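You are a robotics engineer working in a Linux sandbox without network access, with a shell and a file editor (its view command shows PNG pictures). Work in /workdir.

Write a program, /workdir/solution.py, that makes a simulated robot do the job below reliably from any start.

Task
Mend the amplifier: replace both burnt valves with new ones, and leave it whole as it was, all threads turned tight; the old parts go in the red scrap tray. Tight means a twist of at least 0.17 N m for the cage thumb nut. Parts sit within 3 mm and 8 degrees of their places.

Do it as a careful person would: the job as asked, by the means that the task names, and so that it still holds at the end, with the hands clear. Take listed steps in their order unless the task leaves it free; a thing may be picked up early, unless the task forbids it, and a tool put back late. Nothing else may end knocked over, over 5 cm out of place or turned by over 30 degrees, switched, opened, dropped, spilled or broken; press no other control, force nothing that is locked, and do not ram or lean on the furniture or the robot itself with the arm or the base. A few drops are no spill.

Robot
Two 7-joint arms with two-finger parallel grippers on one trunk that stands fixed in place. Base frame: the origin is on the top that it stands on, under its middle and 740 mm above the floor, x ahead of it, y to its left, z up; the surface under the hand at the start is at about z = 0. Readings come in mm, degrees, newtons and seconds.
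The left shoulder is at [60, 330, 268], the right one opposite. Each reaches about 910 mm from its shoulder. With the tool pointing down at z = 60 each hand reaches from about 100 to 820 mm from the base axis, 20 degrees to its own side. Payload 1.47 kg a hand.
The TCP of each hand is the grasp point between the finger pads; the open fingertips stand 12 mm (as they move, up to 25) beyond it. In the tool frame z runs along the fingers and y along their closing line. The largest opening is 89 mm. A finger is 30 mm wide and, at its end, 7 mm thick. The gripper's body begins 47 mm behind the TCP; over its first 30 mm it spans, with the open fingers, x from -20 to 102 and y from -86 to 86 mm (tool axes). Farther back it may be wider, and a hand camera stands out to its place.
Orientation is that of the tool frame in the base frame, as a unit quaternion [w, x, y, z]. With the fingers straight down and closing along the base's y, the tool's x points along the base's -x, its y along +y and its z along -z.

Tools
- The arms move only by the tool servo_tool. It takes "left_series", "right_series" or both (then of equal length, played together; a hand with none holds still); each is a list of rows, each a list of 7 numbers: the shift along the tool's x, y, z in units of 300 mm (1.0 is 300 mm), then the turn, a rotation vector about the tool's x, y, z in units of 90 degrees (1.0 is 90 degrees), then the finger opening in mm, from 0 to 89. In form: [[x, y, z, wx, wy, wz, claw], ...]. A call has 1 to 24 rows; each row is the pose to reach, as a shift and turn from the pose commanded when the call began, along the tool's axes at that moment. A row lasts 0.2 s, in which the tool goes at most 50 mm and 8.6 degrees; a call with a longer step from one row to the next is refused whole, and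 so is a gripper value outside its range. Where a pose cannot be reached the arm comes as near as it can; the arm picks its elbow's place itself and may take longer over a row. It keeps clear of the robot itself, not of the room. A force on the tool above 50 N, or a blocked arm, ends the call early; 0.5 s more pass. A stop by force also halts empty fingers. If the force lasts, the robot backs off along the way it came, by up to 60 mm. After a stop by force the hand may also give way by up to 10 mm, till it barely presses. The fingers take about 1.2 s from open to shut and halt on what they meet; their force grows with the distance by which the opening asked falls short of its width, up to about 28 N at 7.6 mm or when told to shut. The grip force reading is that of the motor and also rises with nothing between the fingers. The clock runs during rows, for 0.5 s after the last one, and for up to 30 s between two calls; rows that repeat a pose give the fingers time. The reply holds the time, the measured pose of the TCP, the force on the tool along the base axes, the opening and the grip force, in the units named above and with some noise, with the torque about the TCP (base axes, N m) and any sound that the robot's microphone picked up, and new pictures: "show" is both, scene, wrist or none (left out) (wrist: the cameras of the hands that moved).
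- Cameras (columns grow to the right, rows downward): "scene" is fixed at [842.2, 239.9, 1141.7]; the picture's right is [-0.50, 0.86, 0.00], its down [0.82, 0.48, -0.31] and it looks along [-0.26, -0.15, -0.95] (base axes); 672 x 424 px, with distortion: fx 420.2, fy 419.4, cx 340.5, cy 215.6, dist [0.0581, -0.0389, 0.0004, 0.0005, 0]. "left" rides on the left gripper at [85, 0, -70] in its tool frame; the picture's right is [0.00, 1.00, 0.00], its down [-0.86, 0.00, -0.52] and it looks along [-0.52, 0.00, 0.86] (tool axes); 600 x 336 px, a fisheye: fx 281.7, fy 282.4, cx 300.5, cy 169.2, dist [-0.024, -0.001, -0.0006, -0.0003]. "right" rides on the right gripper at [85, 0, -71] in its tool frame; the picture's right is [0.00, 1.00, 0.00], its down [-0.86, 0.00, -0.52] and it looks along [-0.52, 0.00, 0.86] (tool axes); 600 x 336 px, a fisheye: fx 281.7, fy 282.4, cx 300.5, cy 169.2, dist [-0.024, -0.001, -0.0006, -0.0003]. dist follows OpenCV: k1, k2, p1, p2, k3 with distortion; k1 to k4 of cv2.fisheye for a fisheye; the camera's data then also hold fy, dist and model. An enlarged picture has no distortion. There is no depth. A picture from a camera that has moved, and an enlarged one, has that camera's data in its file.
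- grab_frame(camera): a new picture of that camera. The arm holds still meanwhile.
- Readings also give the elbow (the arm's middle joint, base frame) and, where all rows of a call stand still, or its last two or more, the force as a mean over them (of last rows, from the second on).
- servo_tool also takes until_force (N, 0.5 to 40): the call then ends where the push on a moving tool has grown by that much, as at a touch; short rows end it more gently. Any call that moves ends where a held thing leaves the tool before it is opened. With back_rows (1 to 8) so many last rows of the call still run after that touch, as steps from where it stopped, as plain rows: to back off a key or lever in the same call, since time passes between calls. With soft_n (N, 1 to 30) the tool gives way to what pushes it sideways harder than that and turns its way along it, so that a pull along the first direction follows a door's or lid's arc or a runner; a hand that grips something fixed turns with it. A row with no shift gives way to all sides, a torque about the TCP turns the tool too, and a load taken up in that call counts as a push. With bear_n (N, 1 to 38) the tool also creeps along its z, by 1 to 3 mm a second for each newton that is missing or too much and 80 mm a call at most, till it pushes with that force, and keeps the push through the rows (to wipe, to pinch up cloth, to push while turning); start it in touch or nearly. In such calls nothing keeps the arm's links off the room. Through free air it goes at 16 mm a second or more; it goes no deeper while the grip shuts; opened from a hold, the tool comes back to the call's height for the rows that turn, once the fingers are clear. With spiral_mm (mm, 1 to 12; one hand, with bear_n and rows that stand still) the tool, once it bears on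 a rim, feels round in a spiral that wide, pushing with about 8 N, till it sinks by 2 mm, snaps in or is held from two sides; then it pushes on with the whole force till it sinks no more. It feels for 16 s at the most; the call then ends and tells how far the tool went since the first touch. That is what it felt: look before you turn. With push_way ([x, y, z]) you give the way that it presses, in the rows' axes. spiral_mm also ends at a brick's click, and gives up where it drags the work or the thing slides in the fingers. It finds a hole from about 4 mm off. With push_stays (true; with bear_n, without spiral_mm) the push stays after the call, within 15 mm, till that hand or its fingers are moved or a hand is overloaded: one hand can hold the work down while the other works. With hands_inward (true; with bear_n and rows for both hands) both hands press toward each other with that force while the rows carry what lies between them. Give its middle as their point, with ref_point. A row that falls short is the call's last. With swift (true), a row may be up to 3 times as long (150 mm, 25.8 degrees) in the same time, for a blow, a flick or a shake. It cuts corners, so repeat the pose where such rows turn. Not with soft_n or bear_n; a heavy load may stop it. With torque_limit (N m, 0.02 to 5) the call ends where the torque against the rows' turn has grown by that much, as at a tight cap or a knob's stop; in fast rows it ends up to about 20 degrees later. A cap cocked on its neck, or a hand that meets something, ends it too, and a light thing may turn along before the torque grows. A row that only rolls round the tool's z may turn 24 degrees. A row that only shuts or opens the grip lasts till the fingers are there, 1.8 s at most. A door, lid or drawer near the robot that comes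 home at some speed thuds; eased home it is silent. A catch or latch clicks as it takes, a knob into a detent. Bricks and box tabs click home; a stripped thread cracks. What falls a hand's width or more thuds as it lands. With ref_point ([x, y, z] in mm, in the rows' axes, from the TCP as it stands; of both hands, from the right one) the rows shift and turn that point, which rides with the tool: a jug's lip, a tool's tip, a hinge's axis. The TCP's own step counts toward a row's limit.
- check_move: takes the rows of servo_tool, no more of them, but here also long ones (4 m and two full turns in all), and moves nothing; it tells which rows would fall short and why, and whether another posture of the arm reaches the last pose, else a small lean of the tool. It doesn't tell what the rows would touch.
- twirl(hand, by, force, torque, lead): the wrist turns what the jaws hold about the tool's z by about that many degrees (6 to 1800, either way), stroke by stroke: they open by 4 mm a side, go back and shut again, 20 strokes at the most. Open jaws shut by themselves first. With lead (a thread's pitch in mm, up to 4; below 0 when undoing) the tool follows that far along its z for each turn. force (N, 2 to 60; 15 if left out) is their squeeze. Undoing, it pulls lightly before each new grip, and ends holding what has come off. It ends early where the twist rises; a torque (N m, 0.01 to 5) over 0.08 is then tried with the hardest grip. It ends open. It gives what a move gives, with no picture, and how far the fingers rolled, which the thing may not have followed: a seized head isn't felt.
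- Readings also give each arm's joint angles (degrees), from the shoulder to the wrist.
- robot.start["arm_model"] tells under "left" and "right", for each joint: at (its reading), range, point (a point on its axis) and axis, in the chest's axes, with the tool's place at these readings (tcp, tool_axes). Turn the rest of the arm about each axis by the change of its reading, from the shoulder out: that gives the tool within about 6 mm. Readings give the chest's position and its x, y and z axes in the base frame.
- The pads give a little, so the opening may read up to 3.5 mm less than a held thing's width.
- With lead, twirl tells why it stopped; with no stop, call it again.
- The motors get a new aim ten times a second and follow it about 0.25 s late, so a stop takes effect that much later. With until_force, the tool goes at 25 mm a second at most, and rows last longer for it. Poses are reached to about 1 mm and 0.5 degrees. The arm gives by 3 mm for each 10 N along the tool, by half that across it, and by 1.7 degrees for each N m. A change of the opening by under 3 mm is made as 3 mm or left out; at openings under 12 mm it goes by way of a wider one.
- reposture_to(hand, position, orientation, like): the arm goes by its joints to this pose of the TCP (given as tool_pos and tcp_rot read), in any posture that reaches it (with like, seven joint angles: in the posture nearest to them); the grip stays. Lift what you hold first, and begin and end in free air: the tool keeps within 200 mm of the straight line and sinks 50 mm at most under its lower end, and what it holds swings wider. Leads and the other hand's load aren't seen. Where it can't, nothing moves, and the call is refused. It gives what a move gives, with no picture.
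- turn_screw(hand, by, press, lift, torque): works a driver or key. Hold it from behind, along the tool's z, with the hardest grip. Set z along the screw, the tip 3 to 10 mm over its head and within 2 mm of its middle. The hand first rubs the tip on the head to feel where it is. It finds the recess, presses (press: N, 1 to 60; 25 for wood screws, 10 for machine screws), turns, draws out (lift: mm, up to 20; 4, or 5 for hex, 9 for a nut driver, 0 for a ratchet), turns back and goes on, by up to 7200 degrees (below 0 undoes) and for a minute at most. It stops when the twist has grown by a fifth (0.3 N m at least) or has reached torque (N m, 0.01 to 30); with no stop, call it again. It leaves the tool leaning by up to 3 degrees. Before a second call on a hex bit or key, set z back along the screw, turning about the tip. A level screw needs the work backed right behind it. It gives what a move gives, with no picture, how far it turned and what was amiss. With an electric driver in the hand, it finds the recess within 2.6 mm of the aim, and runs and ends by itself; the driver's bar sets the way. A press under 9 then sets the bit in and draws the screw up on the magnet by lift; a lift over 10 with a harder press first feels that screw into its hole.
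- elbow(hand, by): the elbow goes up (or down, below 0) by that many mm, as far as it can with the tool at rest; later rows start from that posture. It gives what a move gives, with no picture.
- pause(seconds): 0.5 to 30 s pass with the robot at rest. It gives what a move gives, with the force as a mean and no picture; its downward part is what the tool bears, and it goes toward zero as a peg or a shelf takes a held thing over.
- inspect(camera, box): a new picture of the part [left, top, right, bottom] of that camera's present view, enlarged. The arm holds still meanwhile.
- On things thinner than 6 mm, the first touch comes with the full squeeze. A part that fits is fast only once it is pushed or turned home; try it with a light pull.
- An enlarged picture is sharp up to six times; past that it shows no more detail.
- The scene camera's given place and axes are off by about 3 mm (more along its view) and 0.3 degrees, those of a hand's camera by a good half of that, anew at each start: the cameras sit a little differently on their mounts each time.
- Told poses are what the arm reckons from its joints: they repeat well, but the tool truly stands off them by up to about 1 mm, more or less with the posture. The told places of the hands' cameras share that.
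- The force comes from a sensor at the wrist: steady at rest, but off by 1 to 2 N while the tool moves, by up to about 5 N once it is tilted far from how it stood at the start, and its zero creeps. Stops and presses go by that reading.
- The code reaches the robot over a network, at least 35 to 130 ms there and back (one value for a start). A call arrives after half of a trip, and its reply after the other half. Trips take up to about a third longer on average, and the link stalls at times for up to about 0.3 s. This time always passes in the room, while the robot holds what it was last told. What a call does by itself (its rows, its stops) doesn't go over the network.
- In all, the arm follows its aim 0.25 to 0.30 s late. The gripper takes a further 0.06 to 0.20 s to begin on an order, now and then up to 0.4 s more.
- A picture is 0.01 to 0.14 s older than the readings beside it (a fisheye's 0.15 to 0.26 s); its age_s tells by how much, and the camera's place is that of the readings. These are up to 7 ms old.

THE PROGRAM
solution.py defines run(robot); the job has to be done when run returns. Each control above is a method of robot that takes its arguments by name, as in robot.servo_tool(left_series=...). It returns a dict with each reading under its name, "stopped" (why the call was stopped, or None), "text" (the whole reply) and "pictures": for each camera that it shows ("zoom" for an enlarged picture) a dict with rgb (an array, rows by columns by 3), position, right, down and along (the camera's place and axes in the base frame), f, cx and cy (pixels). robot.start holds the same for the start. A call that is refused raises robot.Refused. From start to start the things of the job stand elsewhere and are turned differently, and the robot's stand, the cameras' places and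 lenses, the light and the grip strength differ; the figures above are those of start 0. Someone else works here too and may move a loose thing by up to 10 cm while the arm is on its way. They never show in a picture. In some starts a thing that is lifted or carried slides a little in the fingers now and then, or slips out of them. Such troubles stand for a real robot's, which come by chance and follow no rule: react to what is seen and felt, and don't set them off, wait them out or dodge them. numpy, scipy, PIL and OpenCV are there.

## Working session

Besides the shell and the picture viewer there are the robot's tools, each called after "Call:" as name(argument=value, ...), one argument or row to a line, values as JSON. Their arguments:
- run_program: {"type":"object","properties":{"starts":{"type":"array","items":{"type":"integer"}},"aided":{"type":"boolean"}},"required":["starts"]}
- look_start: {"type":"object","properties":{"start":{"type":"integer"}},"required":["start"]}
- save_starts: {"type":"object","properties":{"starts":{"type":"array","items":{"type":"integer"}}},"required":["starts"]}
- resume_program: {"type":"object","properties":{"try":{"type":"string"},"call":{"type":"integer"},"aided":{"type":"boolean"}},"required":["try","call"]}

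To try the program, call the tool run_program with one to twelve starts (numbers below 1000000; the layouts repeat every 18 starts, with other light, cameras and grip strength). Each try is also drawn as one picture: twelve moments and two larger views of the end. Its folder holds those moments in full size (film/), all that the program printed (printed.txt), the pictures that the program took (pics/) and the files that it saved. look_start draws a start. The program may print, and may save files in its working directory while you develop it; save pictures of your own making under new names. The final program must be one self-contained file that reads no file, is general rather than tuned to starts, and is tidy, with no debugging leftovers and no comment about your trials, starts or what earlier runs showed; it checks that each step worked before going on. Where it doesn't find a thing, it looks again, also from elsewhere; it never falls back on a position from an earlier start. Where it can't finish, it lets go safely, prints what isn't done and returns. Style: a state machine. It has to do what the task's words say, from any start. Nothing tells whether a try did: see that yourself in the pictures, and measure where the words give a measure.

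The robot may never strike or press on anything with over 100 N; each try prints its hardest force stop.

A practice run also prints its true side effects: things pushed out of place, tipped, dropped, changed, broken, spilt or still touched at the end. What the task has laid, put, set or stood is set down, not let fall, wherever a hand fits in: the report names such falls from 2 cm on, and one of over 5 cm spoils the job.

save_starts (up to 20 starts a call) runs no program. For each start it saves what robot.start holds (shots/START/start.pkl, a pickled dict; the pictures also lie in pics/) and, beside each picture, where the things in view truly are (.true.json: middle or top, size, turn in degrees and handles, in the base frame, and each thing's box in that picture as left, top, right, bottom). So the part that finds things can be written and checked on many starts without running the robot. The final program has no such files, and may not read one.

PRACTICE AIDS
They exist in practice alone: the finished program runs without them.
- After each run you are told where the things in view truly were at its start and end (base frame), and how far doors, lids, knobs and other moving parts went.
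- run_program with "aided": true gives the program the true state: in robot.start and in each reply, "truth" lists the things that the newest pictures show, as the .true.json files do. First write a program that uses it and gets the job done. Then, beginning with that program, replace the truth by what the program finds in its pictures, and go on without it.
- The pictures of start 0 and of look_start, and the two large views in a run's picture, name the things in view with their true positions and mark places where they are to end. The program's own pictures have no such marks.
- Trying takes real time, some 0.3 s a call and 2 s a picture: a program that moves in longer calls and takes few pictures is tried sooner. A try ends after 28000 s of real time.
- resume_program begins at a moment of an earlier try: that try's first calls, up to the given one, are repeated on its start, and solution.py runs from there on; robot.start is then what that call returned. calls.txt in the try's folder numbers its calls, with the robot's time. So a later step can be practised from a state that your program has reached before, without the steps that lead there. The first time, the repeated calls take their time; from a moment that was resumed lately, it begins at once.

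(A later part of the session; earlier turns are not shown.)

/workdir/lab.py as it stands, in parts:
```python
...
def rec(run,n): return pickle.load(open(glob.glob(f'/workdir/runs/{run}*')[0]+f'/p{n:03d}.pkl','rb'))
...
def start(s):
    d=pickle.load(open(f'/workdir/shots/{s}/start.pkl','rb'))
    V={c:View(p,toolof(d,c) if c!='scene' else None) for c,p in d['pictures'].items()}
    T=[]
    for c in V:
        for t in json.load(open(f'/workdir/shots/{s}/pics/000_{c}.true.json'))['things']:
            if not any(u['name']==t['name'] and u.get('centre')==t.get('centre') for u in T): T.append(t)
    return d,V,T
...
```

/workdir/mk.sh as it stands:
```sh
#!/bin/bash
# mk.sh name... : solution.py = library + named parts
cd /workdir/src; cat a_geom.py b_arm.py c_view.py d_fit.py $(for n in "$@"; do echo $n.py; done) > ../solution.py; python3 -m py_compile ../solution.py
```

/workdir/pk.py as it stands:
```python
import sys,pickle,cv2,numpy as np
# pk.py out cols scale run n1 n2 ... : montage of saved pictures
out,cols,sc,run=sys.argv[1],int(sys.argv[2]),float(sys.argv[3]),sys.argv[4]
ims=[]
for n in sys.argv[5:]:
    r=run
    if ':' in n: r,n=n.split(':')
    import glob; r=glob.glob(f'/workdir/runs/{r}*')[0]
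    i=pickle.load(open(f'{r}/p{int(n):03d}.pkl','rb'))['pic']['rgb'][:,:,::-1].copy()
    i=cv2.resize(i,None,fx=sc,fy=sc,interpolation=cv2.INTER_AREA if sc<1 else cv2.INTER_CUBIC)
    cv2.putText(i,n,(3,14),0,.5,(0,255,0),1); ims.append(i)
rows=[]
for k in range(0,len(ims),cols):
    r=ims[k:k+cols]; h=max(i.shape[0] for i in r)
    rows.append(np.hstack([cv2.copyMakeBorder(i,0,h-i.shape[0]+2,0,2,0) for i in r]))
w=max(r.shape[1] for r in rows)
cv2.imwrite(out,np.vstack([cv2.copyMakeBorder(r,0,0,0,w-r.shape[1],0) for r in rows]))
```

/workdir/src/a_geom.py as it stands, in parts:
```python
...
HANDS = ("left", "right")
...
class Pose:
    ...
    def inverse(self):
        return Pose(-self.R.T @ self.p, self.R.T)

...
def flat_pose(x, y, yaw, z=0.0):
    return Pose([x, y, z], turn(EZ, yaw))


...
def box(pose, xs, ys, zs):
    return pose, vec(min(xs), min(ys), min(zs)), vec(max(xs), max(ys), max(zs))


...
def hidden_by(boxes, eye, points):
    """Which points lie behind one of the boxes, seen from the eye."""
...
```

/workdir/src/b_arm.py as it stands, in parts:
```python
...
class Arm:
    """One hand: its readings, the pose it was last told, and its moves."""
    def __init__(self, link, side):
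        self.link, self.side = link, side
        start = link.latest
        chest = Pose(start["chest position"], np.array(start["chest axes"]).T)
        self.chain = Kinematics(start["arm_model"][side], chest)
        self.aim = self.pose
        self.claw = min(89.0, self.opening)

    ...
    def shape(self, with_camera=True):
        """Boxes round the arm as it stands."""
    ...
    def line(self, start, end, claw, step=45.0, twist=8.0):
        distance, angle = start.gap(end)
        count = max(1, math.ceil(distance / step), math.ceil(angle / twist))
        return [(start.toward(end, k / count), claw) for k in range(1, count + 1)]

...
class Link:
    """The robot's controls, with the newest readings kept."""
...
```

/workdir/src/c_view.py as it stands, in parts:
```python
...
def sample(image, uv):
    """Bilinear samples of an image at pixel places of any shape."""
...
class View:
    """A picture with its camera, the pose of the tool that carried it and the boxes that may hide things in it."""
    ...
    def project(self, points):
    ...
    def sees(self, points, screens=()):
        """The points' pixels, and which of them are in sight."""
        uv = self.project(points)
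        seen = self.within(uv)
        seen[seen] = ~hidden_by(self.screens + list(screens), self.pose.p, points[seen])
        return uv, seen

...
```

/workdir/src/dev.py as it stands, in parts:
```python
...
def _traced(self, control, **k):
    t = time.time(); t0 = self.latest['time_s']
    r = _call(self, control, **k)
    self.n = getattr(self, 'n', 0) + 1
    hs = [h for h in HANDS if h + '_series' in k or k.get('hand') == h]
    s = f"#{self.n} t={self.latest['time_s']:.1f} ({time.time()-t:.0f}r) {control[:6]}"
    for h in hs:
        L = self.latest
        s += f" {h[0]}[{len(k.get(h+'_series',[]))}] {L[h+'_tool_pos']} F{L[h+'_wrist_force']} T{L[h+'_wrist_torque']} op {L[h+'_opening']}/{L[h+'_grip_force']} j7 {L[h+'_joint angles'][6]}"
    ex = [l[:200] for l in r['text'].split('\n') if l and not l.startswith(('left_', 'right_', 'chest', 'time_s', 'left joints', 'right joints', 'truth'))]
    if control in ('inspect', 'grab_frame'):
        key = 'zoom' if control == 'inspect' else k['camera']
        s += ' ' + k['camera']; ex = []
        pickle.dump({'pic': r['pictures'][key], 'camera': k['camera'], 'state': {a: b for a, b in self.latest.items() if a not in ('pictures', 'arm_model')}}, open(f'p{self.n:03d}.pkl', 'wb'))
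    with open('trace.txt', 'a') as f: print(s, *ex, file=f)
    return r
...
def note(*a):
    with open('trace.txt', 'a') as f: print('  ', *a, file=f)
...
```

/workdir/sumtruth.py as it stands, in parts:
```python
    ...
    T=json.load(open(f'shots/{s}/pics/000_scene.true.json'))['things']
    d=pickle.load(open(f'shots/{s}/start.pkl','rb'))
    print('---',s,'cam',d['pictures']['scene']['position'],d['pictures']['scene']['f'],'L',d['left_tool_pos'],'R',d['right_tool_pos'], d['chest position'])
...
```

```bash
cd /workdir; cat runs/011_start22/trace.txt | cut -c1-200; python3 pk.py v/a.png 4 0.6 011_start22 2 4 6 8 10 12 14 16 011_start30:2 011_start30:4 011_start30:6 011_start30:8 011_start30:10 011_start30:17; python3 -c "
import cv2; print(cv2.imread('v/a.png').shape)
from lab import *
for n in (2,4,12,14,17): print(rec('011_start22',n)['pic']['rgb'].shape, rec('011_start22',n)['pic']['f'])"
```

```text
#1 t=2.5 (4r) servo_ r[9] [647.2, -219.6, 309.3] F[0.2, -0.1, 0.0] T[0.02, 0.02, 0.0] op 88.8/0.1 j7 -95.4
#2 t=2.5 (2r) inspec right
#3 t=4.5 (3r) servo_ r[6] [681.1, -276.3, 172.6] F[0.0, 0.1, 0.4] T[-0.02, -0.01, 0.0] op 88.8/0.2 j7 -75.4
#4 t=4.5 (1r) inspec right
#5 t=7.1 (4r) servo_ r[9] [682.1, -257.5, 173.3] F[-0.1, 0.0, 0.2] T[-0.01, -0.01, 0.0] op 88.8/0.1 j7 57.4
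#6 t=7.1 (1r) inspec right
#7 t=9.9 (5r) servo_ r[10] [620.7, -259.1, 212.1] F[-0.1, 0.3, 0.1] T[-0.04, -0.01, 0.01] op 88.8/0.0 j7 -71.7
#8 t=9.9 (1r) inspec right
#9 t=12.7 (5r) servo_ r[10] [620.7, -240.7, 212.4] F[0.2, 0.2, -0.1] T[-0.03, 0.02, -0.01] op 88.8/0.0 j7 61.0
#10 t=12.7 (1r) inspec right
#11 t=15.7 (5r) servo_ l[11] [511.2, 37.3, 343.9] F[-0.2, 0.1, 0.1] T[-0.02, -0.03, -0.01] op 88.8/0.0 j7 24.2
#12 t=15.7 (1r) inspec left
#13 t=17.9 (4r) servo_ l[7] [501.9, 117.5, 214.1] F[-0.1, 0.0, -0.1] T[-0.01, -0.02, 0.0] op 88.8/0.0 j7 -70.6
#14 t=17.9 (1r) inspec left
#15 t=20.9 (6r) servo_ l[11] [500.5, 96.0, 213.8] F[-0.1, 0.1, 0.0] T[-0.03, 0.0, 0.0] op 88.8/0.1 j7 109.8
#16 t=20.9 (1r) inspec left
#17 t=20.9 (1r) inspec scene
(1448, 1448, 3)
(600, 600, 3) 320.9
(600, 600, 3) 650.8
(600, 600, 3) 315.7
(600, 600, 3) 1562.9
(422, 672, 3) 837.8
```

View /workdir/v/a.png

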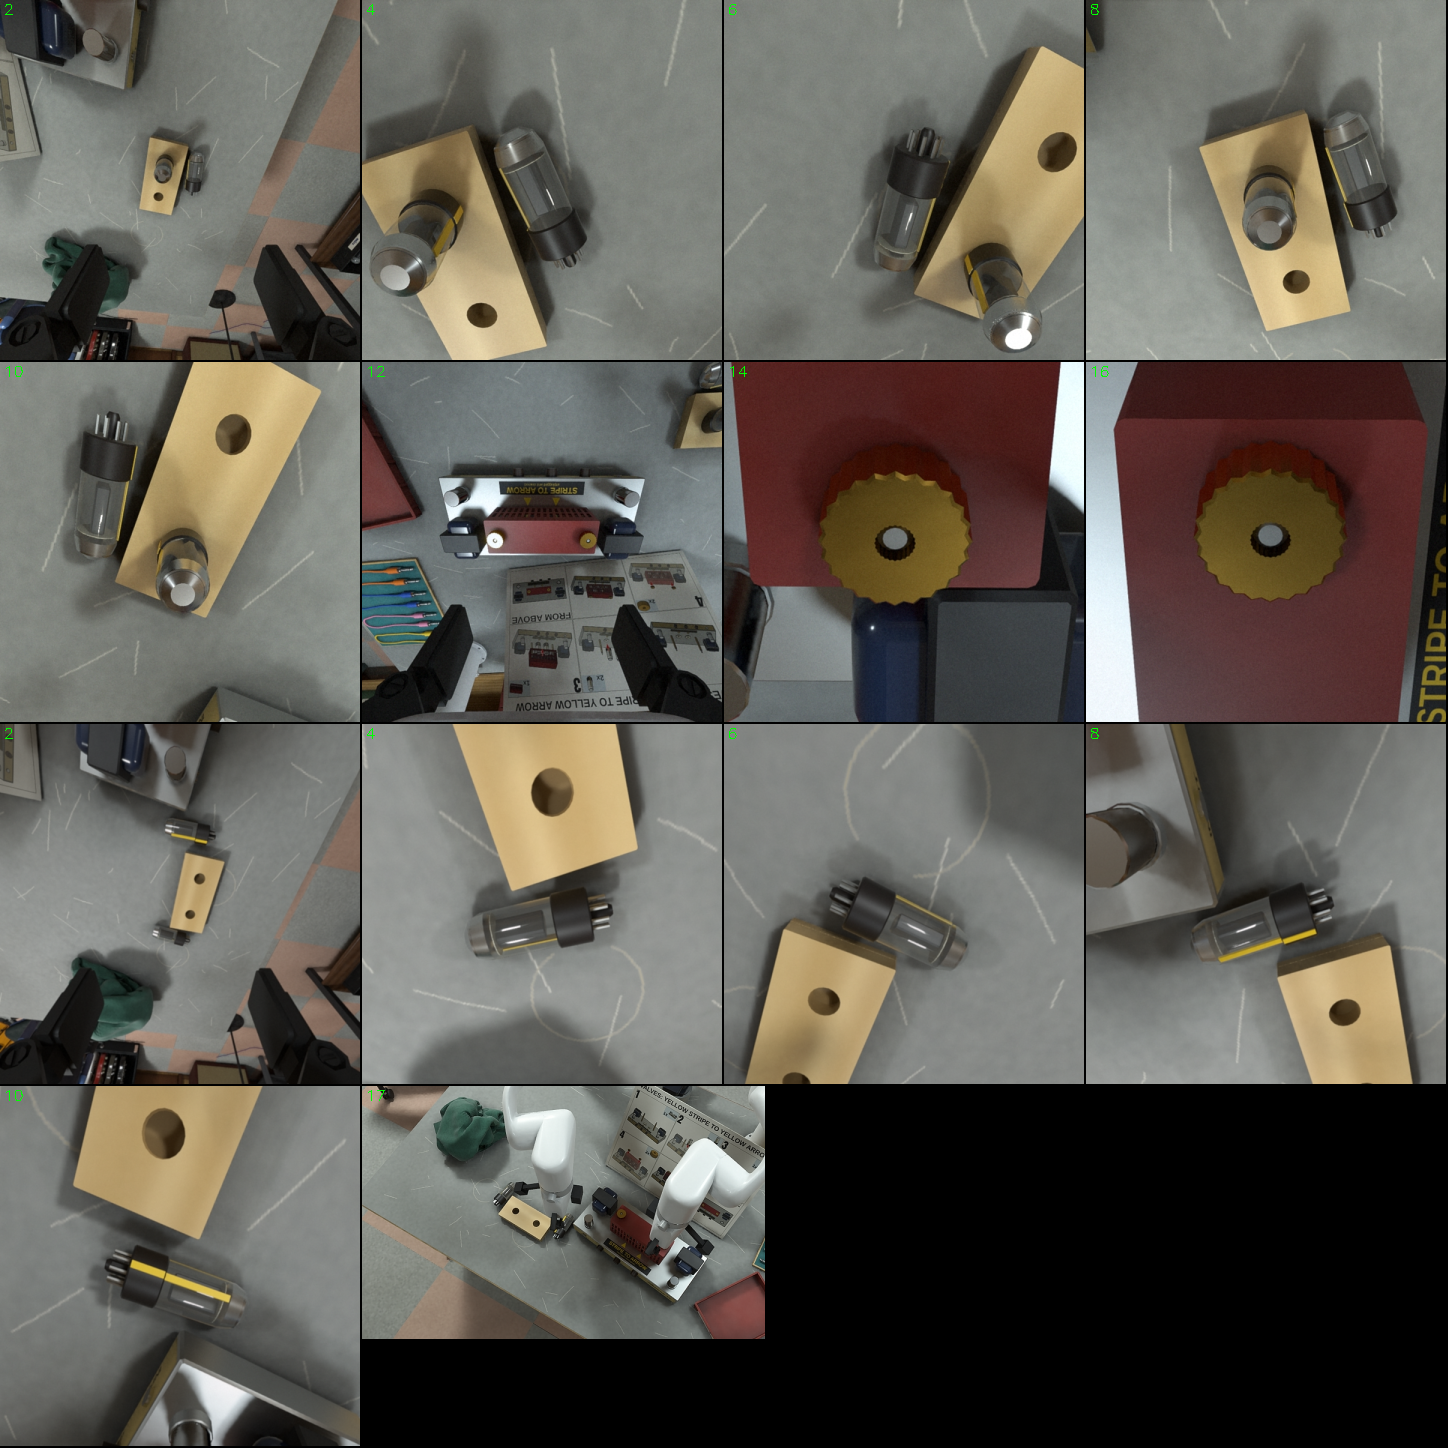

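Call:
run_program(
  starts=[49,52,53,50,46,43,38,42],
  aided=true,
)

```text
start 49: the program ran to its end; ended at 19 s after 17 calls; force stops 0; side effects: none; picture: runs/012_start49/film.png
truly, at the start (base frame, mm): amplifier chassis middle [568.0, 68.0, 77.0], turned 88.0 degrees; valve cage middle [561.0, 69.0, 96.0], turned 88.0 degrees; new valve middle [665.0, -236.0, 15.0], turned -3.0 degrees; new valve middle [604.0, -138.0, 40.0], turned -40.0 degrees; cage thumb nut middle [559.0, 1.0, 149.0], turned 88.0 degrees; cage thumb nut middle [563.0, 137.0, 149.0], turned 88.0 degrees; burnt valve middle [560.0, 43.0, 84.0], turned 88.0 degrees; burnt valve middle [562.0, 95.0, 84.0], turned 88.0 degrees; red scrap tray top [563.0, 417.0, 3.0], turned 55.0 degrees; amplifier leaflet middle [220.0, 0.0, 133.0], turned 83.0 degrees; valve block middle [602.0, -242.0, 12.0], turned 85.0 degrees
truly, at the end (base frame, mm): amplifier chassis middle [568.0, 68.0, 77.0], turned 88.0 degrees; valve cage middle [561.0, 69.0, 96.0], turned 88.0 degrees; new valve middle [665.0, -236.0, 15.0], turned -3.0 degrees; new valve middle [604.0, -138.0, 40.0], turned -40.0 degrees; cage thumb nut middle [559.0, 1.0, 149.0], turned 88.0 degrees; cage thumb nut middle [563.0, 137.0, 149.0], turned 88.0 degrees; burnt valve middle [560.0, 43.0, 84.0], turned 88.0 degrees; burnt valve middle [562.0, 95.0, 84.0], turned 88.0 degrees; red scrap tray top [563.0, 417.0, 3.0], turned 55.0 degrees; valve block middle [602.0, -242.0, 12.0], turned 85.0 degrees; red scrap tray middle [563.0, 417.0, 15.0], turned 55.0 degrees; amplifier leaflet middle [220.0, 0.0, 133.0], turned 83.0 degrees; orange jack plug middle [348.0, 446.0, 16.0], turned 1.0 degrees

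start 52: the program ran to its end; ended at 21 s after 17 calls; force stops 0; side effects: none; picture: runs/012_start52/film.png
truly, at the start (base frame, mm): amplifier chassis middle [597.0, 65.0, 77.0], turned 113.0 degrees; valve cage middle [591.0, 62.0, 96.0], turned 113.0 degrees; new valve middle [572.0, -324.0, 15.0], turned 81.0 degrees; new valve middle [634.0, -165.0, 15.0], turned 178.0 degrees; cage thumb nut middle [618.0, 0.0, 149.0], turned 113.0 degrees; cage thumb nut middle [564.0, 124.0, 149.0], turned 113.0 degrees; burnt valve middle [602.0, 38.0, 84.0], turned 113.0 degrees; burnt valve middle [581.0, 86.0, 84.0], turned 113.0 degrees; red scrap tray top [557.0, 385.0, 3.0], turned 88.0 degrees; amplifier leaflet middle [234.0, 44.0, 133.0], turned 101.0 degrees; valve block middle [580.0, -230.0, 12.0], turned 90.0 degrees
truly, at the end (base frame, mm): amplifier chassis middle [597.0, 65.0, 77.0], turned 113.0 degrees; valve cage middle [591.0, 62.0, 96.0], turned 113.0 degrees; new valve middle [572.0, -324.0, 15.0], turned 81.0 degrees; new valve middle [634.0, -165.0, 15.0], turned 178.0 degrees; cage thumb nut middle [618.0, 0.0, 149.0], turned 113.0 degrees; cage thumb nut middle [564.0, 124.0, 149.0], turned 113.0 degrees; burnt valve middle [602.0, 38.0, 84.0], turned 113.0 degrees; burnt valve middle [581.0, 86.0, 84.0], turned 113.0 degrees; red scrap tray top [557.0, 385.0, 3.0], turned 88.0 degrees; valve block middle [580.0, -230.0, 12.0], turned 90.0 degrees; red scrap tray middle [557.0, 385.0, 15.0], turned 88.0 degrees; amplifier leaflet middle [234.0, 44.0, 133.0], turned 101.0 degrees

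start 53: the program ran to its end; ended at 18 s after 15 calls; force stops 0; side effects: none; picture: runs/012_start53/film.png
truly, at the start (base frame, mm): amplifier chassis middle [658.0, 166.0, 77.0], turned 92.0 degrees; valve cage middle [651.0, 166.0, 96.0], turned 92.0 degrees; new valve middle [578.0, -137.0, 15.0], turned -7.0 degrees; new valve middle [690.0, -87.0, 15.0], turned -8.0 degrees; cage thumb nut middle [653.0, 98.0, 149.0], turned 92.0 degrees; cage thumb nut middle [649.0, 234.0, 149.0], turned 92.0 degrees; burnt valve middle [652.0, 140.0, 84.0], turned 92.0 degrees; burnt valve middle [650.0, 192.0, 84.0], turned 92.0 degrees; red scrap tray top [674.0, 464.0, 3.0], turned 98.0 degrees; amplifier leaflet middle [278.0, 229.0, 133.0], turned 96.0 degrees; green band t-shirt middle [461.0, -444.0, 46.0], its own corners (two of the hem, then the upper outer ends) [[363.0, -401.0, 2.0], [395.0, -420.0, 1.0], [365.0, -484.0, 30.0], [365.0, -469.0, 4.0]], the middle of its top edge [520.0, -465.0, 79.0], 13% lying open
truly, at the end (base frame, mm): amplifier chassis middle [658.0, 166.0, 77.0], turned 92.0 degrees; valve cage middle [651.0, 166.0, 96.0], turned 92.0 degrees; new valve middle [578.0, -137.0, 15.0], turned -7.0 degrees; new valve middle [690.0, -87.0, 15.0], turned -8.0 degrees; cage thumb nut middle [653.0, 98.0, 149.0], turned 92.0 degrees; cage thumb nut middle [649.0, 234.0, 149.0], turned 92.0 degrees; burnt valve middle [652.0, 140.0, 84.0], turned 92.0 degrees; burnt valve middle [650.0, 192.0, 84.0], turned 92.0 degrees; red scrap tray top [674.0, 464.0, 3.0], turned 98.0 degrees; valve block middle [630.0, -130.0, 12.0], turned 90.0 degrees; red scrap tray middle [674.0, 464.0, 15.0], turned 98.0 degrees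; amplifier leaflet middle [278.0, 229.0, 133.0], turned 96.0 degrees; green band t-shirt middle [461.0, -444.0, 46.0], its own corners (two of the hem, then the upper outer ends) [[363.0, -401.0, 2.0], [395.0, -420.0, 1.0], [365.0, -484.0, 30.0], [365.0, -469.0, 4.0]], the middle of its top edge [520.0, -465.0, 79.0], 13% lying open

start 50: the program ran to its end; ended at 18 s after 16 calls; force stops 0; side effects: none; picture: runs/012_start50/film.png
truly, at the start (base frame, mm): amplifier chassis middle [617.0, 23.0, 77.0], turned 74.0 degrees; valve cage middle [611.0, 24.0, 96.0], turned 74.0 degrees; new valve middle [572.0, -300.0, 15.0], turned -1.0 degrees; new valve middle [631.0, -416.0, 15.0], turned -92.0 degrees; cage thumb nut middle [593.0, -41.0, 149.0], turned 74.0 degrees; cage thumb nut middle [629.0, 90.0, 149.0], turned 74.0 degrees; burnt valve middle [604.0, -1.0, 84.0], turned 74.0 degrees; burnt valve middle [618.0, 49.0, 84.0], turned 74.0 degrees; red scrap tray top [623.0, 369.0, 3.0], turned 58.0 degrees; amplifier leaflet middle [269.0, 104.0, 133.0], turned 92.0 degrees; blue jack plug middle [324.0, 396.0, 16.0], turned 178.0 degrees; orange jack plug middle [364.0, 396.0, 16.0], turned 0.0 degrees; blue jack plug middle [290.0, 396.0, 16.0], turned 1.0 degrees; orange jack plug middle [398.0, 396.0, 16.0], turned 1.0 degrees; pink jack plug middle [250.0, 396.0, 16.0], turned 178.0 degrees
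truly, at the end (base frame, mm): amplifier chassis middle [617.0, 23.0, 77.0], turned 74.0 degrees; valve cage middle [611.0, 24.0, 96.0], turned 74.0 degrees; new valve middle [572.0, -300.0, 15.0], turned -1.0 degrees; new valve middle [631.0, -416.0, 15.0], turned -92.0 degrees; cage thumb nut middle [593.0, -41.0, 149.0], turned 74.0 degrees; cage thumb nut middle [629.0, 90.0, 149.0], turned 74.0 degrees; burnt valve middle [604.0, -1.0, 84.0], turned 74.0 degrees; burnt valve middle [618.0, 49.0, 84.0], turned 74.0 degrees; red scrap tray top [623.0, 369.0, 3.0], turned 58.0 degrees; valve block middle [628.0, -315.0, 12.0], turned 89.0 degrees; green band t-shirt middle [461.0, -594.0, 46.0], its own corners (two of the hem, then the upper outer ends) [[363.0, -551.0, 2.0], [395.0, -570.0, 1.0], [365.0, -634.0, 30.0], [365.0, -619.0, 4.0]], the middle of its top edge [520.0, -615.0, 79.0], 13% lying open; red scrap tray middle [623.0, 369.0, 15.0], turned 58.0 degrees; amplifier leaflet middle [269.0, 104.0, 133.0], turned 92.0 degrees; orange jack plug middle [398.0, 396.0, 16.0], turned 1.0 degrees

start 46: the program ran to its end; ended at 20 s after 17 calls; force stops 0; side effects: none; picture: runs/012_start46/film.png
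truly, at the start (base frame, mm): amplifier chassis middle [503.0, 77.0, 77.0], turned 68.0 degrees; valve cage middle [497.0, 79.0, 96.0], turned 68.0 degrees; new valve middle [643.0, -323.0, 15.0], turned -29.0 degrees; new valve middle [491.0, -335.0, 15.0], turned -72.0 degrees; cage thumb nut middle [472.0, 16.0, 149.0], turned 68.0 degrees; cage thumb nut middle [522.0, 142.0, 149.0], turned 68.0 degrees; burnt valve middle [487.0, 55.0, 84.0], turned 68.0 degrees; burnt valve middle [506.0, 103.0, 84.0], turned 68.0 degrees; red scrap tray top [518.0, 426.0, 3.0], turned 82.0 degrees; amplifier leaflet middle [231.0, 126.0, 133.0], turned 93.0 degrees; orange jack plug middle [348.0, 446.0, 16.0], turned 1.0 degrees; orange jack plug middle [314.0, 446.0, 16.0], turned 0.0 degrees; blue jack plug middle [274.0, 446.0, 16.0], turned 178.0 degrees; red scrap tray middle [518.0, 426.0, 15.0], turned 82.0 degrees; blue jack plug middle [240.0, 446.0, 16.0], turned 1.0 degrees; valve block middle [599.0, -241.0, 12.0], turned 83.0 degrees
truly, at the end (base frame, mm): amplifier chassis middle [503.0, 77.0, 77.0], turned 68.0 degrees; valve cage middle [497.0, 79.0, 96.0], turned 68.0 degrees; new valve middle [643.0, -323.0, 15.0], turned -29.0 degrees; new valve middle [491.0, -335.0, 15.0], turned -72.0 degrees; cage thumb nut middle [472.0, 16.0, 149.0], turned 68.0 degrees; cage thumb nut middle [522.0, 142.0, 149.0], turned 68.0 degrees; burnt valve middle [487.0, 55.0, 84.0], turned 68.0 degrees; burnt valve middle [506.0, 103.0, 84.0], turned 68.0 degrees; red scrap tray top [518.0, 426.0, 3.0], turned 82.0 degrees; valve block middle [599.0, -241.0, 12.0], turned 83.0 degrees; green band t-shirt middle [411.0, -544.0, 46.0], its own corners (two of the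 hem, then the upper outer ends) [[313.0, -501.0, 2.0], [345.0, -520.0, 1.0], [315.0, -584.0, 30.0], [315.0, -569.0, 4.0]], the middle of its top edge [470.0, -565.0, 79.0], 13% lying open; amplifier leaflet middle [231.0, 126.0, 133.0], turned 93.0 degrees; red scrap tray middle [518.0, 426.0, 15.0], turned 82.0 degrees; orange jack plug middle [348.0, 446.0, 16.0], turned 1.0 degrees; orange jack plug middle [314.0, 446.0, 16.0], turned 0.0 degrees

start 43: the program ran to its end; ended at 21 s after 17 calls; force stops 0; side effects: none; picture: runs/012_start43/film.png
truly, at the start (base frame, mm): amplifier chassis middle [541.0, 87.0, 77.0], turned 135.0 degrees; valve cage middle [537.0, 83.0, 96.0], turned 135.0 degrees; new valve middle [654.0, -310.0, 15.0], turned -76.0 degrees; new valve middle [458.0, -209.0, 16.0], turned -50.0 degrees; cage thumb nut middle [585.0, 35.0, 149.0], turned 135.0 degrees; cage thumb nut middle [488.0, 130.0, 149.0], turned 135.0 degrees; burnt valve middle [555.0, 64.0, 84.0], turned 135.0 degrees; burnt valve middle [518.0, 101.0, 84.0], turned 135.0 degrees; red scrap tray top [552.0, 415.0, 3.0], turned 92.0 degrees; orange jack plug middle [348.0, 446.0, 16.0], turned 1.0 degrees; amplifier leaflet middle [226.0, 91.0, 133.0], turned 92.0 degrees; orange jack plug middle [314.0, 446.0, 16.0], turned 0.0 degrees; red scrap tray middle [552.0, 415.0, 15.0], turned 92.0 degrees; blue jack plug middle [274.0, 446.0, 16.0], turned 178.0 degrees; blue jack plug middle [240.0, 446.0, 16.0], turned 1.0 degrees; pink jack plug middle [200.0, 446.0, 16.0], turned 178.0 degrees
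truly, at the end (base frame, mm): amplifier chassis middle [541.0, 87.0, 77.0], turned 135.0 degrees; valve cage middle [537.0, 83.0, 96.0], turned 135.0 degrees; new valve middle [654.0, -310.0, 15.0], turned -76.0 degrees; new valve middle [458.0, -209.0, 16.0], turned -50.0 degrees; cage thumb nut middle [585.0, 35.0, 149.0], turned 135.0 degrees; cage thumb nut middle [488.0, 130.0, 149.0], turned 135.0 degrees; burnt valve middle [555.0, 64.0, 84.0], turned 135.0 degrees; burnt valve middle [518.0, 101.0, 84.0], turned 135.0 degrees; red scrap tray top [552.0, 415.0, 3.0], turned 92.0 degrees; valve block middle [619.0, -215.0, 12.0], turned 125.0 degrees; amplifier leaflet middle [226.0, 91.0, 133.0], turned 92.0 degrees; red scrap tray middle [552.0, 415.0, 15.0], turned 92.0 degrees; green band t-shirt middle [411.0, -544.0, 46.0], its own corners (two of the hem, then the upper outer ends) [[313.0, -501.0, 2.0], [345.0, -520.0, 1.0], [315.0, -584.0, 30.0], [315.0, -569.0, 4.0]], the middle of its top edge [470.0, -565.0, 79.0], 13% lying open; orange jack plug middle [348.0, 446.0, 16.0], turned 1.0 degrees; orange jack plug middle [314.0, 446.0, 16.0], turned 0.0 degrees; blue jack plug middle [274.0, 446.0, 16.0], turned 178.0 degrees

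start 38: the program ran to its end; ended at 19 s after 17 calls; force stops 0; side effects: none; picture: runs/012_start38/film.png
truly, at the start (base frame, mm): amplifier chassis middle [568.0, 88.0, 77.0], turned 102.0 degrees; valve cage middle [562.0, 87.0, 96.0], turned 102.0 degrees; new valve middle [523.0, -355.0, 16.0], turned 41.0 degrees; new valve middle [583.0, -237.0, 54.0], turned 80.0 degrees; cage thumb nut middle [576.0, 21.0, 149.0], turned 102.0 degrees; cage thumb nut middle [548.0, 154.0, 149.0], turned 102.0 degrees; burnt valve middle [568.0, 62.0, 84.0], turned 102.0 degrees; burnt valve middle [557.0, 113.0, 84.0], turned 102.0 degrees; red scrap tray top [575.0, 415.0, 3.0], turned 71.0 degrees; amplifier leaflet middle [213.0, -21.0, 133.0], turned 93.0 degrees; valve block middle [576.0, -274.0, 12.0], turned 80.0 degrees; orange jack plug middle [348.0, 446.0, 16.0], turned 1.0 degrees; orange jack plug middle [314.0, 446.0, 16.0], turned 0.0 degrees
truly, at the end (base frame, mm): amplifier chassis middle [568.0, 88.0, 77.0], turned 102.0 degrees; valve cage middle [562.0, 87.0, 96.0], turned 102.0 degrees; new valve middle [523.0, -355.0, 16.0], turned 41.0 degrees; new valve middle [583.0, -237.0, 54.0], turned 80.0 degrees; cage thumb nut middle [576.0, 21.0, 149.0], turned 102.0 degrees; cage thumb nut middle [548.0, 154.0, 149.0], turned 102.0 degrees; burnt valve middle [568.0, 62.0, 84.0], turned 102.0 degrees; burnt valve middle [557.0, 113.0, 84.0], turned 102.0 degrees; red scrap tray top [575.0, 415.0, 3.0], turned 71.0 degrees; valve block middle [576.0, -274.0, 12.0], turned 80.0 degrees; red scrap tray middle [575.0, 415.0, 15.0], turned 71.0 degrees; green band t-shirt middle [412.0, -544.0, 46.0], its own corners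 (two of the hem, then the upper outer ends) [[313.0, -501.0, 2.0], [345.0, -519.0, 1.0], [315.0, -583.0, 30.0], [315.0, -569.0, 4.0]], the middle of its top edge [470.0, -565.0, 79.0], 13% lying open; amplifier leaflet middle [213.0, -21.0, 133.0], turned 93.0 degrees; orange jack plug middle [348.0, 446.0, 16.0], turned 1.0 degrees; orange jack plug middle [314.0, 446.0, 16.0], turned 0.0 degrees

start 42: the program ran to its end; ended at 22 s after 17 calls; force stops 0; side effects: none; picture: runs/012_start42/film.png
truly, at the start (base frame, mm): amplifier chassis middle [585.0, 65.0, 77.0], turned 98.0 degrees; valve cage middle [579.0, 64.0, 96.0], turned 98.0 degrees; new valve middle [596.0, -294.0, 54.0], turned 87.0 degrees; new valve middle [601.0, -220.0, 54.0], turned 87.0 degrees; cage thumb nut middle [588.0, -3.0, 149.0], turned 98.0 degrees; cage thumb nut middle [569.0, 131.0, 149.0], turned 98.0 degrees; burnt valve middle [582.0, 38.0, 84.0], turned 98.0 degrees; burnt valve middle [575.0, 90.0, 84.0], turned 98.0 degrees; red scrap tray top [612.0, 372.0, 3.0], turned 96.0 degrees; amplifier leaflet middle [221.0, 31.0, 133.0], turned 105.0 degrees
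truly, at the end (base frame, mm): amplifier chassis middle [585.0, 65.0, 77.0], turned 98.0 degrees; valve cage middle [579.0, 64.0, 96.0], turned 98.0 degrees; new valve middle [596.0, -294.0, 54.0], turned 87.0 degrees; new valve middle [601.0, -220.0, 54.0], turned 87.0 degrees; cage thumb nut middle [588.0, -3.0, 149.0], turned 98.0 degrees; cage thumb nut middle [569.0, 131.0, 149.0], turned 98.0 degrees; burnt valve middle [582.0, 38.0, 84.0], turned 98.0 degrees; burnt valve middle [575.0, 90.0, 84.0], turned 98.0 degrees; red scrap tray top [612.0, 372.0, 3.0], turned 96.0 degrees; valve block middle [599.0, -257.0, 12.0], turned 87.0 degrees; red scrap tray middle [612.0, 372.0, 15.0], turned 96.0 degrees; amplifier leaflet middle [221.0, 31.0, 133.0], turned 105.0 degrees; green band t-shirt middle [412.0, -544.0, 46.0], its own corners (two of the hem, then the upper outer ends) [[313.0, -501.0, 2.0], [345.0, -519.0, 1.0], [315.0, -583.0, 30.0], [315.0, -569.0, 4.0]], the middle of its top edge [470.0, -565.0, 79.0], 13% lying open; orange jack plug middle [348.0, 446.0, 16.0], turned 1.0 degrees
```

```bash
cd /workdir
grep -l "no course" runs/01[12]*/trace.txt | xargs grep "no course"; python3 pk.py v/a.png 6 0.4 012_start49 4 6 8 10 012_start52:4 012_start52:6 012_start52:8 012_start52:10 012_start53:4 012_start53:6 012_start53:8 012_start50:4 012_start50:6 012_start50:8 012_start46:4 012_start46:6 012_start43:4 012_start43:6 012_start38:4 012_start38:6 012_start38:8 012_start38:10 012_start42:4 012_start42:6
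```

```text
runs/012_start50/trace.txt:   no course [627.58522027  18.79860206 343.44782198]
runs/012_start53/trace.txt:   no course [686.80976997 -76.56759084 172.88330545]
```

View /workdir/v/a.png

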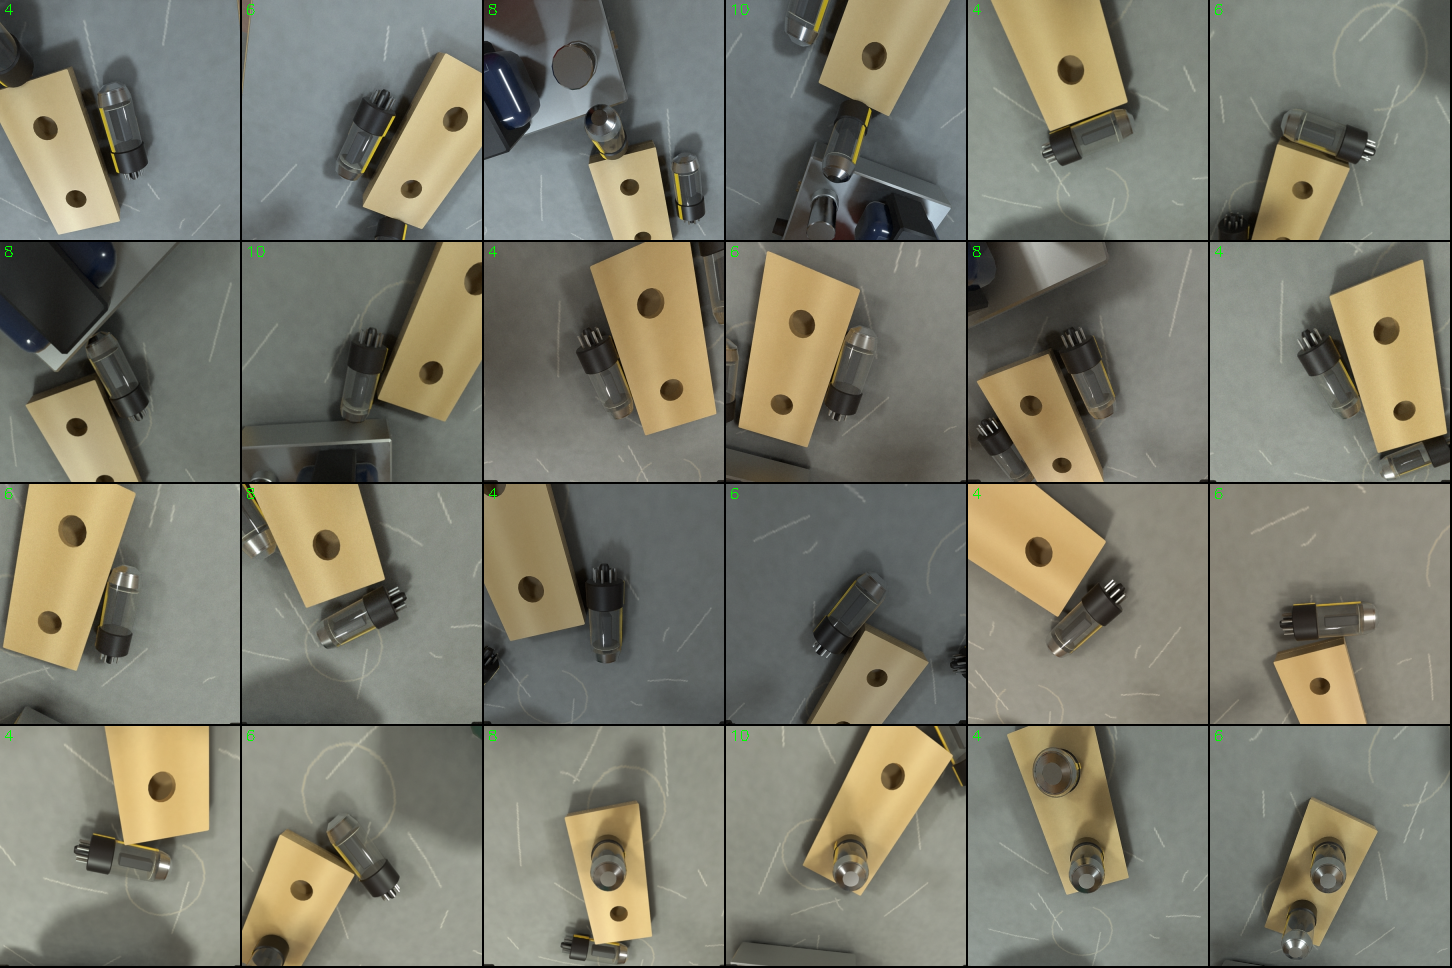

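```bash
cd /workdir; cat > lab.py <<'E'
import glob,pickle,sys,json,time,os
def use(*names):
    g=globals()
    for n in names: exec(compile(open(f'/workdir/src/{n}.py').read(),n,'exec'),g)
use('a_geom','b_arm','c_view','d_fit')
MODEL=pickle.load(open('/workdir/shots/0/start.pkl','rb'))['arm_model']
def rundir(run): return sorted(glob.glob(f'/workdir/runs/{run}*'))[0]
def rec(run,n): return pickle.load(open(rundir(run)+f'/p{n:03d}.pkl','rb'))
def pics(run): return sorted(int(os.path.basename(f)[1:-4]) for f in glob.glob(rundir(run)+'/p[0-9]*.pkl'))
class Fake:
    def __init__(s,state): s.start=dict(state); s.start.setdefault('arm_model',MODEL)
def arms_of(state):
    link=Link(Fake(state)); return {h:Arm(link,h) for h in HANDS}
def mkview(pic,cam,state):
    arms=arms_of(state); own=arms.get(cam)
    v=View(pic,own.pose if own else None,[b for a in arms.values() for b in a.shape(with_camera=a is not own)]); v.cam=cam
    return v
def view(run,n):
    d=rec(run,n); return mkview(d['pic'],d['camera'],d['state'])
def truth(run,n): return rec(run,n)['state'].get('truth',[])
def ortho(v,A,z,xr,yr,res=0.25,tick=10):
    xs=np.arange(xr[0],xr[1],res); ys=np.arange(yr[1],yr[0],-res)
    X,Y=np.meshgrid(xs,ys); P=A(np.stack([X,Y,np.full_like(X,z)],-1))
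    im=sample(v.rgb,v.project(P))[:,:,::-1].copy()
    for x in range(int(math.ceil(xr[0]/tick))*tick,int(xr[1]),tick):
        u=int((x-xr[0])/res); cv2.line(im,(u,0),(u,6),(0,255,0),1)
        if x%(2*tick)==0: cv2.putText(im,str(x),(u-10,18),0,.35,(0,255,0),1)
    for y in range(int(math.ceil(yr[0]/tick))*tick,int(yr[1]),tick):
        u=int((yr[1]-y)/res); cv2.line(im,(0,u),(6,u),(0,255,0),1)
        if y%(2*tick)==0: cv2.putText(im,str(y),(8,u+4),0,.35,(0,255,0),1)
    return im
def grid(out,ims,cols,scale=1):
    rows=[]
    if scale!=1: ims=[cv2.resize(i,None,fx=scale,fy=scale,interpolation=cv2.INTER_AREA if scale<1 else cv2.INTER_CUBIC) for i in ims]
    for k in range(0,len(ims),cols):
        r=ims[k:k+cols]; h=max(i.shape[0] for i in r)
        rows.append(np.hstack([cv2.copyMakeBorder(i,0,h-i.shape[0]+2,0,2,0) for i in r]))
    w=max(r.shape[1] for r in rows)
    cv2.imwrite(out,np.vstack([cv2.copyMakeBorder(r,0,0,0,w-r.shape[1],0) for r in rows]))
def dots(v,P,im=None,col=(0,255,0),r=14):
    im=v.rgb[:,:,::-1].copy() if im is None else im
    for u in v.project(P):
        if np.all(np.abs(u)<5000): cv2.circle(im,(int(round(u[0]*16)),int(round(u[1]*16))),r,col,-1,cv2.LINE_AA,4)
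    return im
def draw(v,outline,pose,im=None,col=(0,255,0),screens=()):
    P=pose(outline(pose.inverse()(v.pose.p))[:,:3])
    return dots(v,P[~hidden_by(list(screens)+v.screens,v.pose.p,P)],im,col)
def wire(v,boxes,im=None,col=(0,255,255)):
    im=v.rgb[:,:,::-1].copy() if im is None else im
    for pose,lo,hi in boxes:
        for ax in range(3):
            o=[k for k in range(3) if k!=ax]
            for a in (lo,hi):
                for b in (lo,hi):
                    P=np.zeros((12,3)); P[:,ax]=np.linspace(lo[ax],hi[ax],12); P[:,o[0]]=a[o[0]]; P[:,o[1]]=b[o[1]]
                    P=pose(P); P=P[(P-v.pose.p)@v.pose.R[:,2]>5]
                    if len(P)>1: cv2.polylines(im,[np.clip(v.project(P),-5000,5000).astype(np.int32)],False,col,1,cv2.LINE_AA)
    return im
def start(s):
    d=pickle.load(open(f'/workdir/shots/{s}/start.pkl' if isinstance(s,int) else rundir(s)+'/start.pkl','rb'))
    V={c:mkview(p,c,d) for c,p in d['pictures'].items()}
    if not isinstance(s,int): return d,V,d.get('truth')
    T=[]
    for c in V:
        for t in json.load(open(f'/workdir/shots/{s}/pics/000_{c}.true.json'))['things']:
            if not any(u['name']==t['name'] and u.get('centre')==t.get('centre') for u in T): T.append(t)
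    return d,V,T
def tr(T,name): return [t for t in T if t['name']==name]
RUNS=['011_start22','011_start30']+[f'012_start{s}' for s in (49,52,53,50,46,43,38,42)]
E
python3 - <<'E'
from lab import *
for run in RUNS[:5]:
    d,V,T=start(run)
    p=np.array(tr(T,'new valve')[0]['centre'])*(1,1,0)+(55,-30,0)
    P=p+np.random.uniform(-12,12,(100,3))*(1,1,0)
    out=[]
    for v in [V['right']]+[view(run,n) for n in pics(run)[:3]]+[V['scene'],view(run,pics(run)[-1])]:
        uv,s=v.sees(P); out.append(np.median(sample(v.rgb,uv[s]),0).astype(int).tolist() if s.any() else None)
    print(run,out)
run='011_start22'
T=truth(run,12); c=tr(T,'valve cage')[0]; A=flat_pose(*c['centre'][:2],c['yaw'])
v=view(run,12)
lf=tr(T,'amplifier leaflet')[0]; Lf=flat_pose(*lf['centre'][:2],lf['yaw'])
d,V,T=start(run)
def amp_boxes(A):
    b=[box(A,(-180,180),(-75,75),(0,50)),box(A,(-84,84),(-26,26),(50,142.5))]
    for s in (-1,1): b+=[box(A,(s*109,s*169),(9,39),(50,110)),box(A,(s*112,s*166),(-14,62),(50,104)),box(A,(s*132,s*158),(-61,-35),(50,100))]
    return b
ims=[wire(v,amp_boxes(A)+v.screens[-4:]+v.screens[5:9])]
v2=view(run,17); ims.append(wire(v2,amp_boxes(A)+v2.screens+[box(Lf,(-210,210),(-96,96),(0,265))]))
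v3=view('010',155); ims.append(wire(v3,amp_boxes(flat_pose(651,166,92))))
ims.append(wire(V['scene'],V['scene'].screens+[box(Lf,(-210,210),(-96,96),(0,265))]))
grid('v/a.png',ims,2)
E
```

```text
011_start22 [[134, 139, 133], [124, 128, 122], [126, 131, 124], [124, 129, 123], [136, 133, 127], [139, 137, 130]]
011_start30 [[132, 134, 131], [134, 136, 133], [146, 148, 145], [129, 132, 129], [136, 143, 138], [135, 142, 136]]
012_start49 [[129, 139, 142], [124, 134, 137], [130, 141, 144], [137, 148, 151], [132, 144, 149], [123, 133, 137]]
012_start52 [[114, 120, 113], [116, 123, 115], [134, 142, 133], [127, 135, 127], [150, 153, 144], [151, 156, 146]]
012_start53 [[197, 167, 113], [156, 135, 94], [183, 152, 98], [105, 85, 52], [133, 117, 82], None]
```

View /workdir/v/a.png

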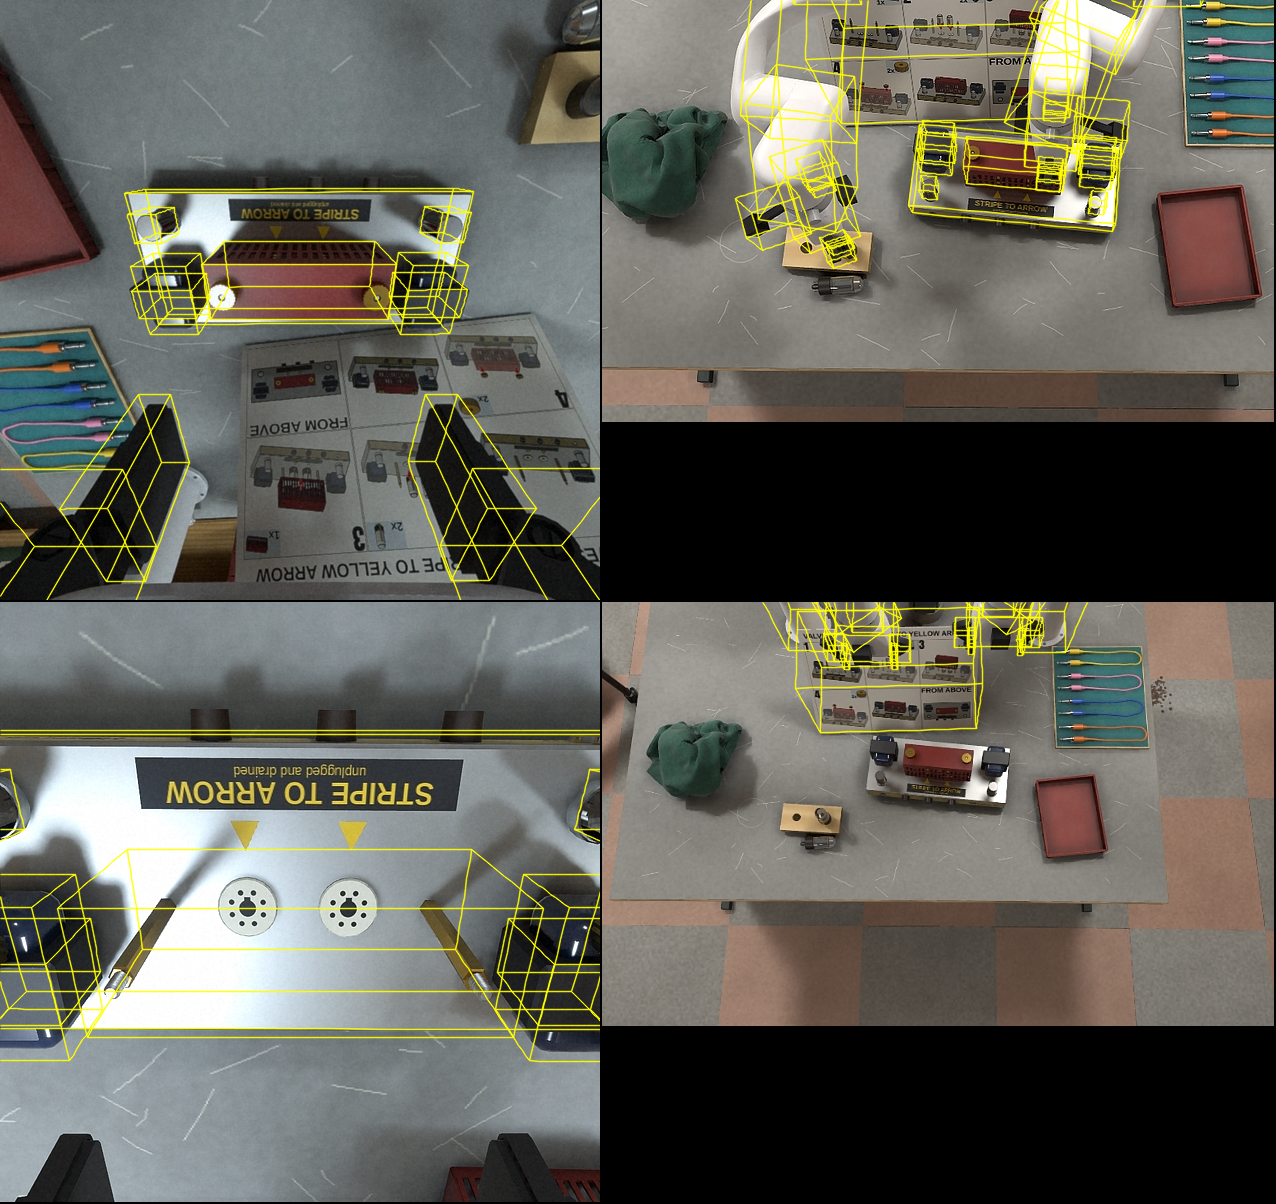

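```bash
cd /workdir; python3 - <<'E'
from lab import *
# leaflet plane: try lean candidates, average the rectified scene views
def rect(v,Lf,ytop,res=1.0):
    us=np.arange(-230,230,res); L=math.hypot(ytop+96,265); ws=np.arange(L+20,-20,-res)
    U,W=np.meshgrid(us,ws); P=Lf(np.stack([U,-96+(ytop+96)*W/L,265*W/L],-1))
    uv,s=v.sees(P); return sample(v.rgb,uv).astype(float),s
S=[start(s) for s in range(36)]
ims=[]
for ytop in (20,40,55,70):
    acc=0;n=0
    for d,V,T in S:
        lf=tr(T,'amplifier leaflet')[0]; Lf=flat_pose(*lf['centre'][:2],lf['yaw'])
        im,s=rect(V['scene'],Lf,ytop); acc=acc+im*s[...,None]; n=n+s
    m=acc/np.maximum(n,1)[...,None]
    print(ytop,np.abs(cv2.Laplacian(cv2.GaussianBlur(m,(0,0),1.5),-1)).mean())
    ims.append(np.clip(m*1.3,0,255).astype(np.uint8)[:,:,::-1].copy())
grid('v/a.png',ims,2,1.3)
E
```

```text
20 0.40340668843099275
40 0.4457994045126017
55 0.44898060965911374
70 0.4505243028591332
```

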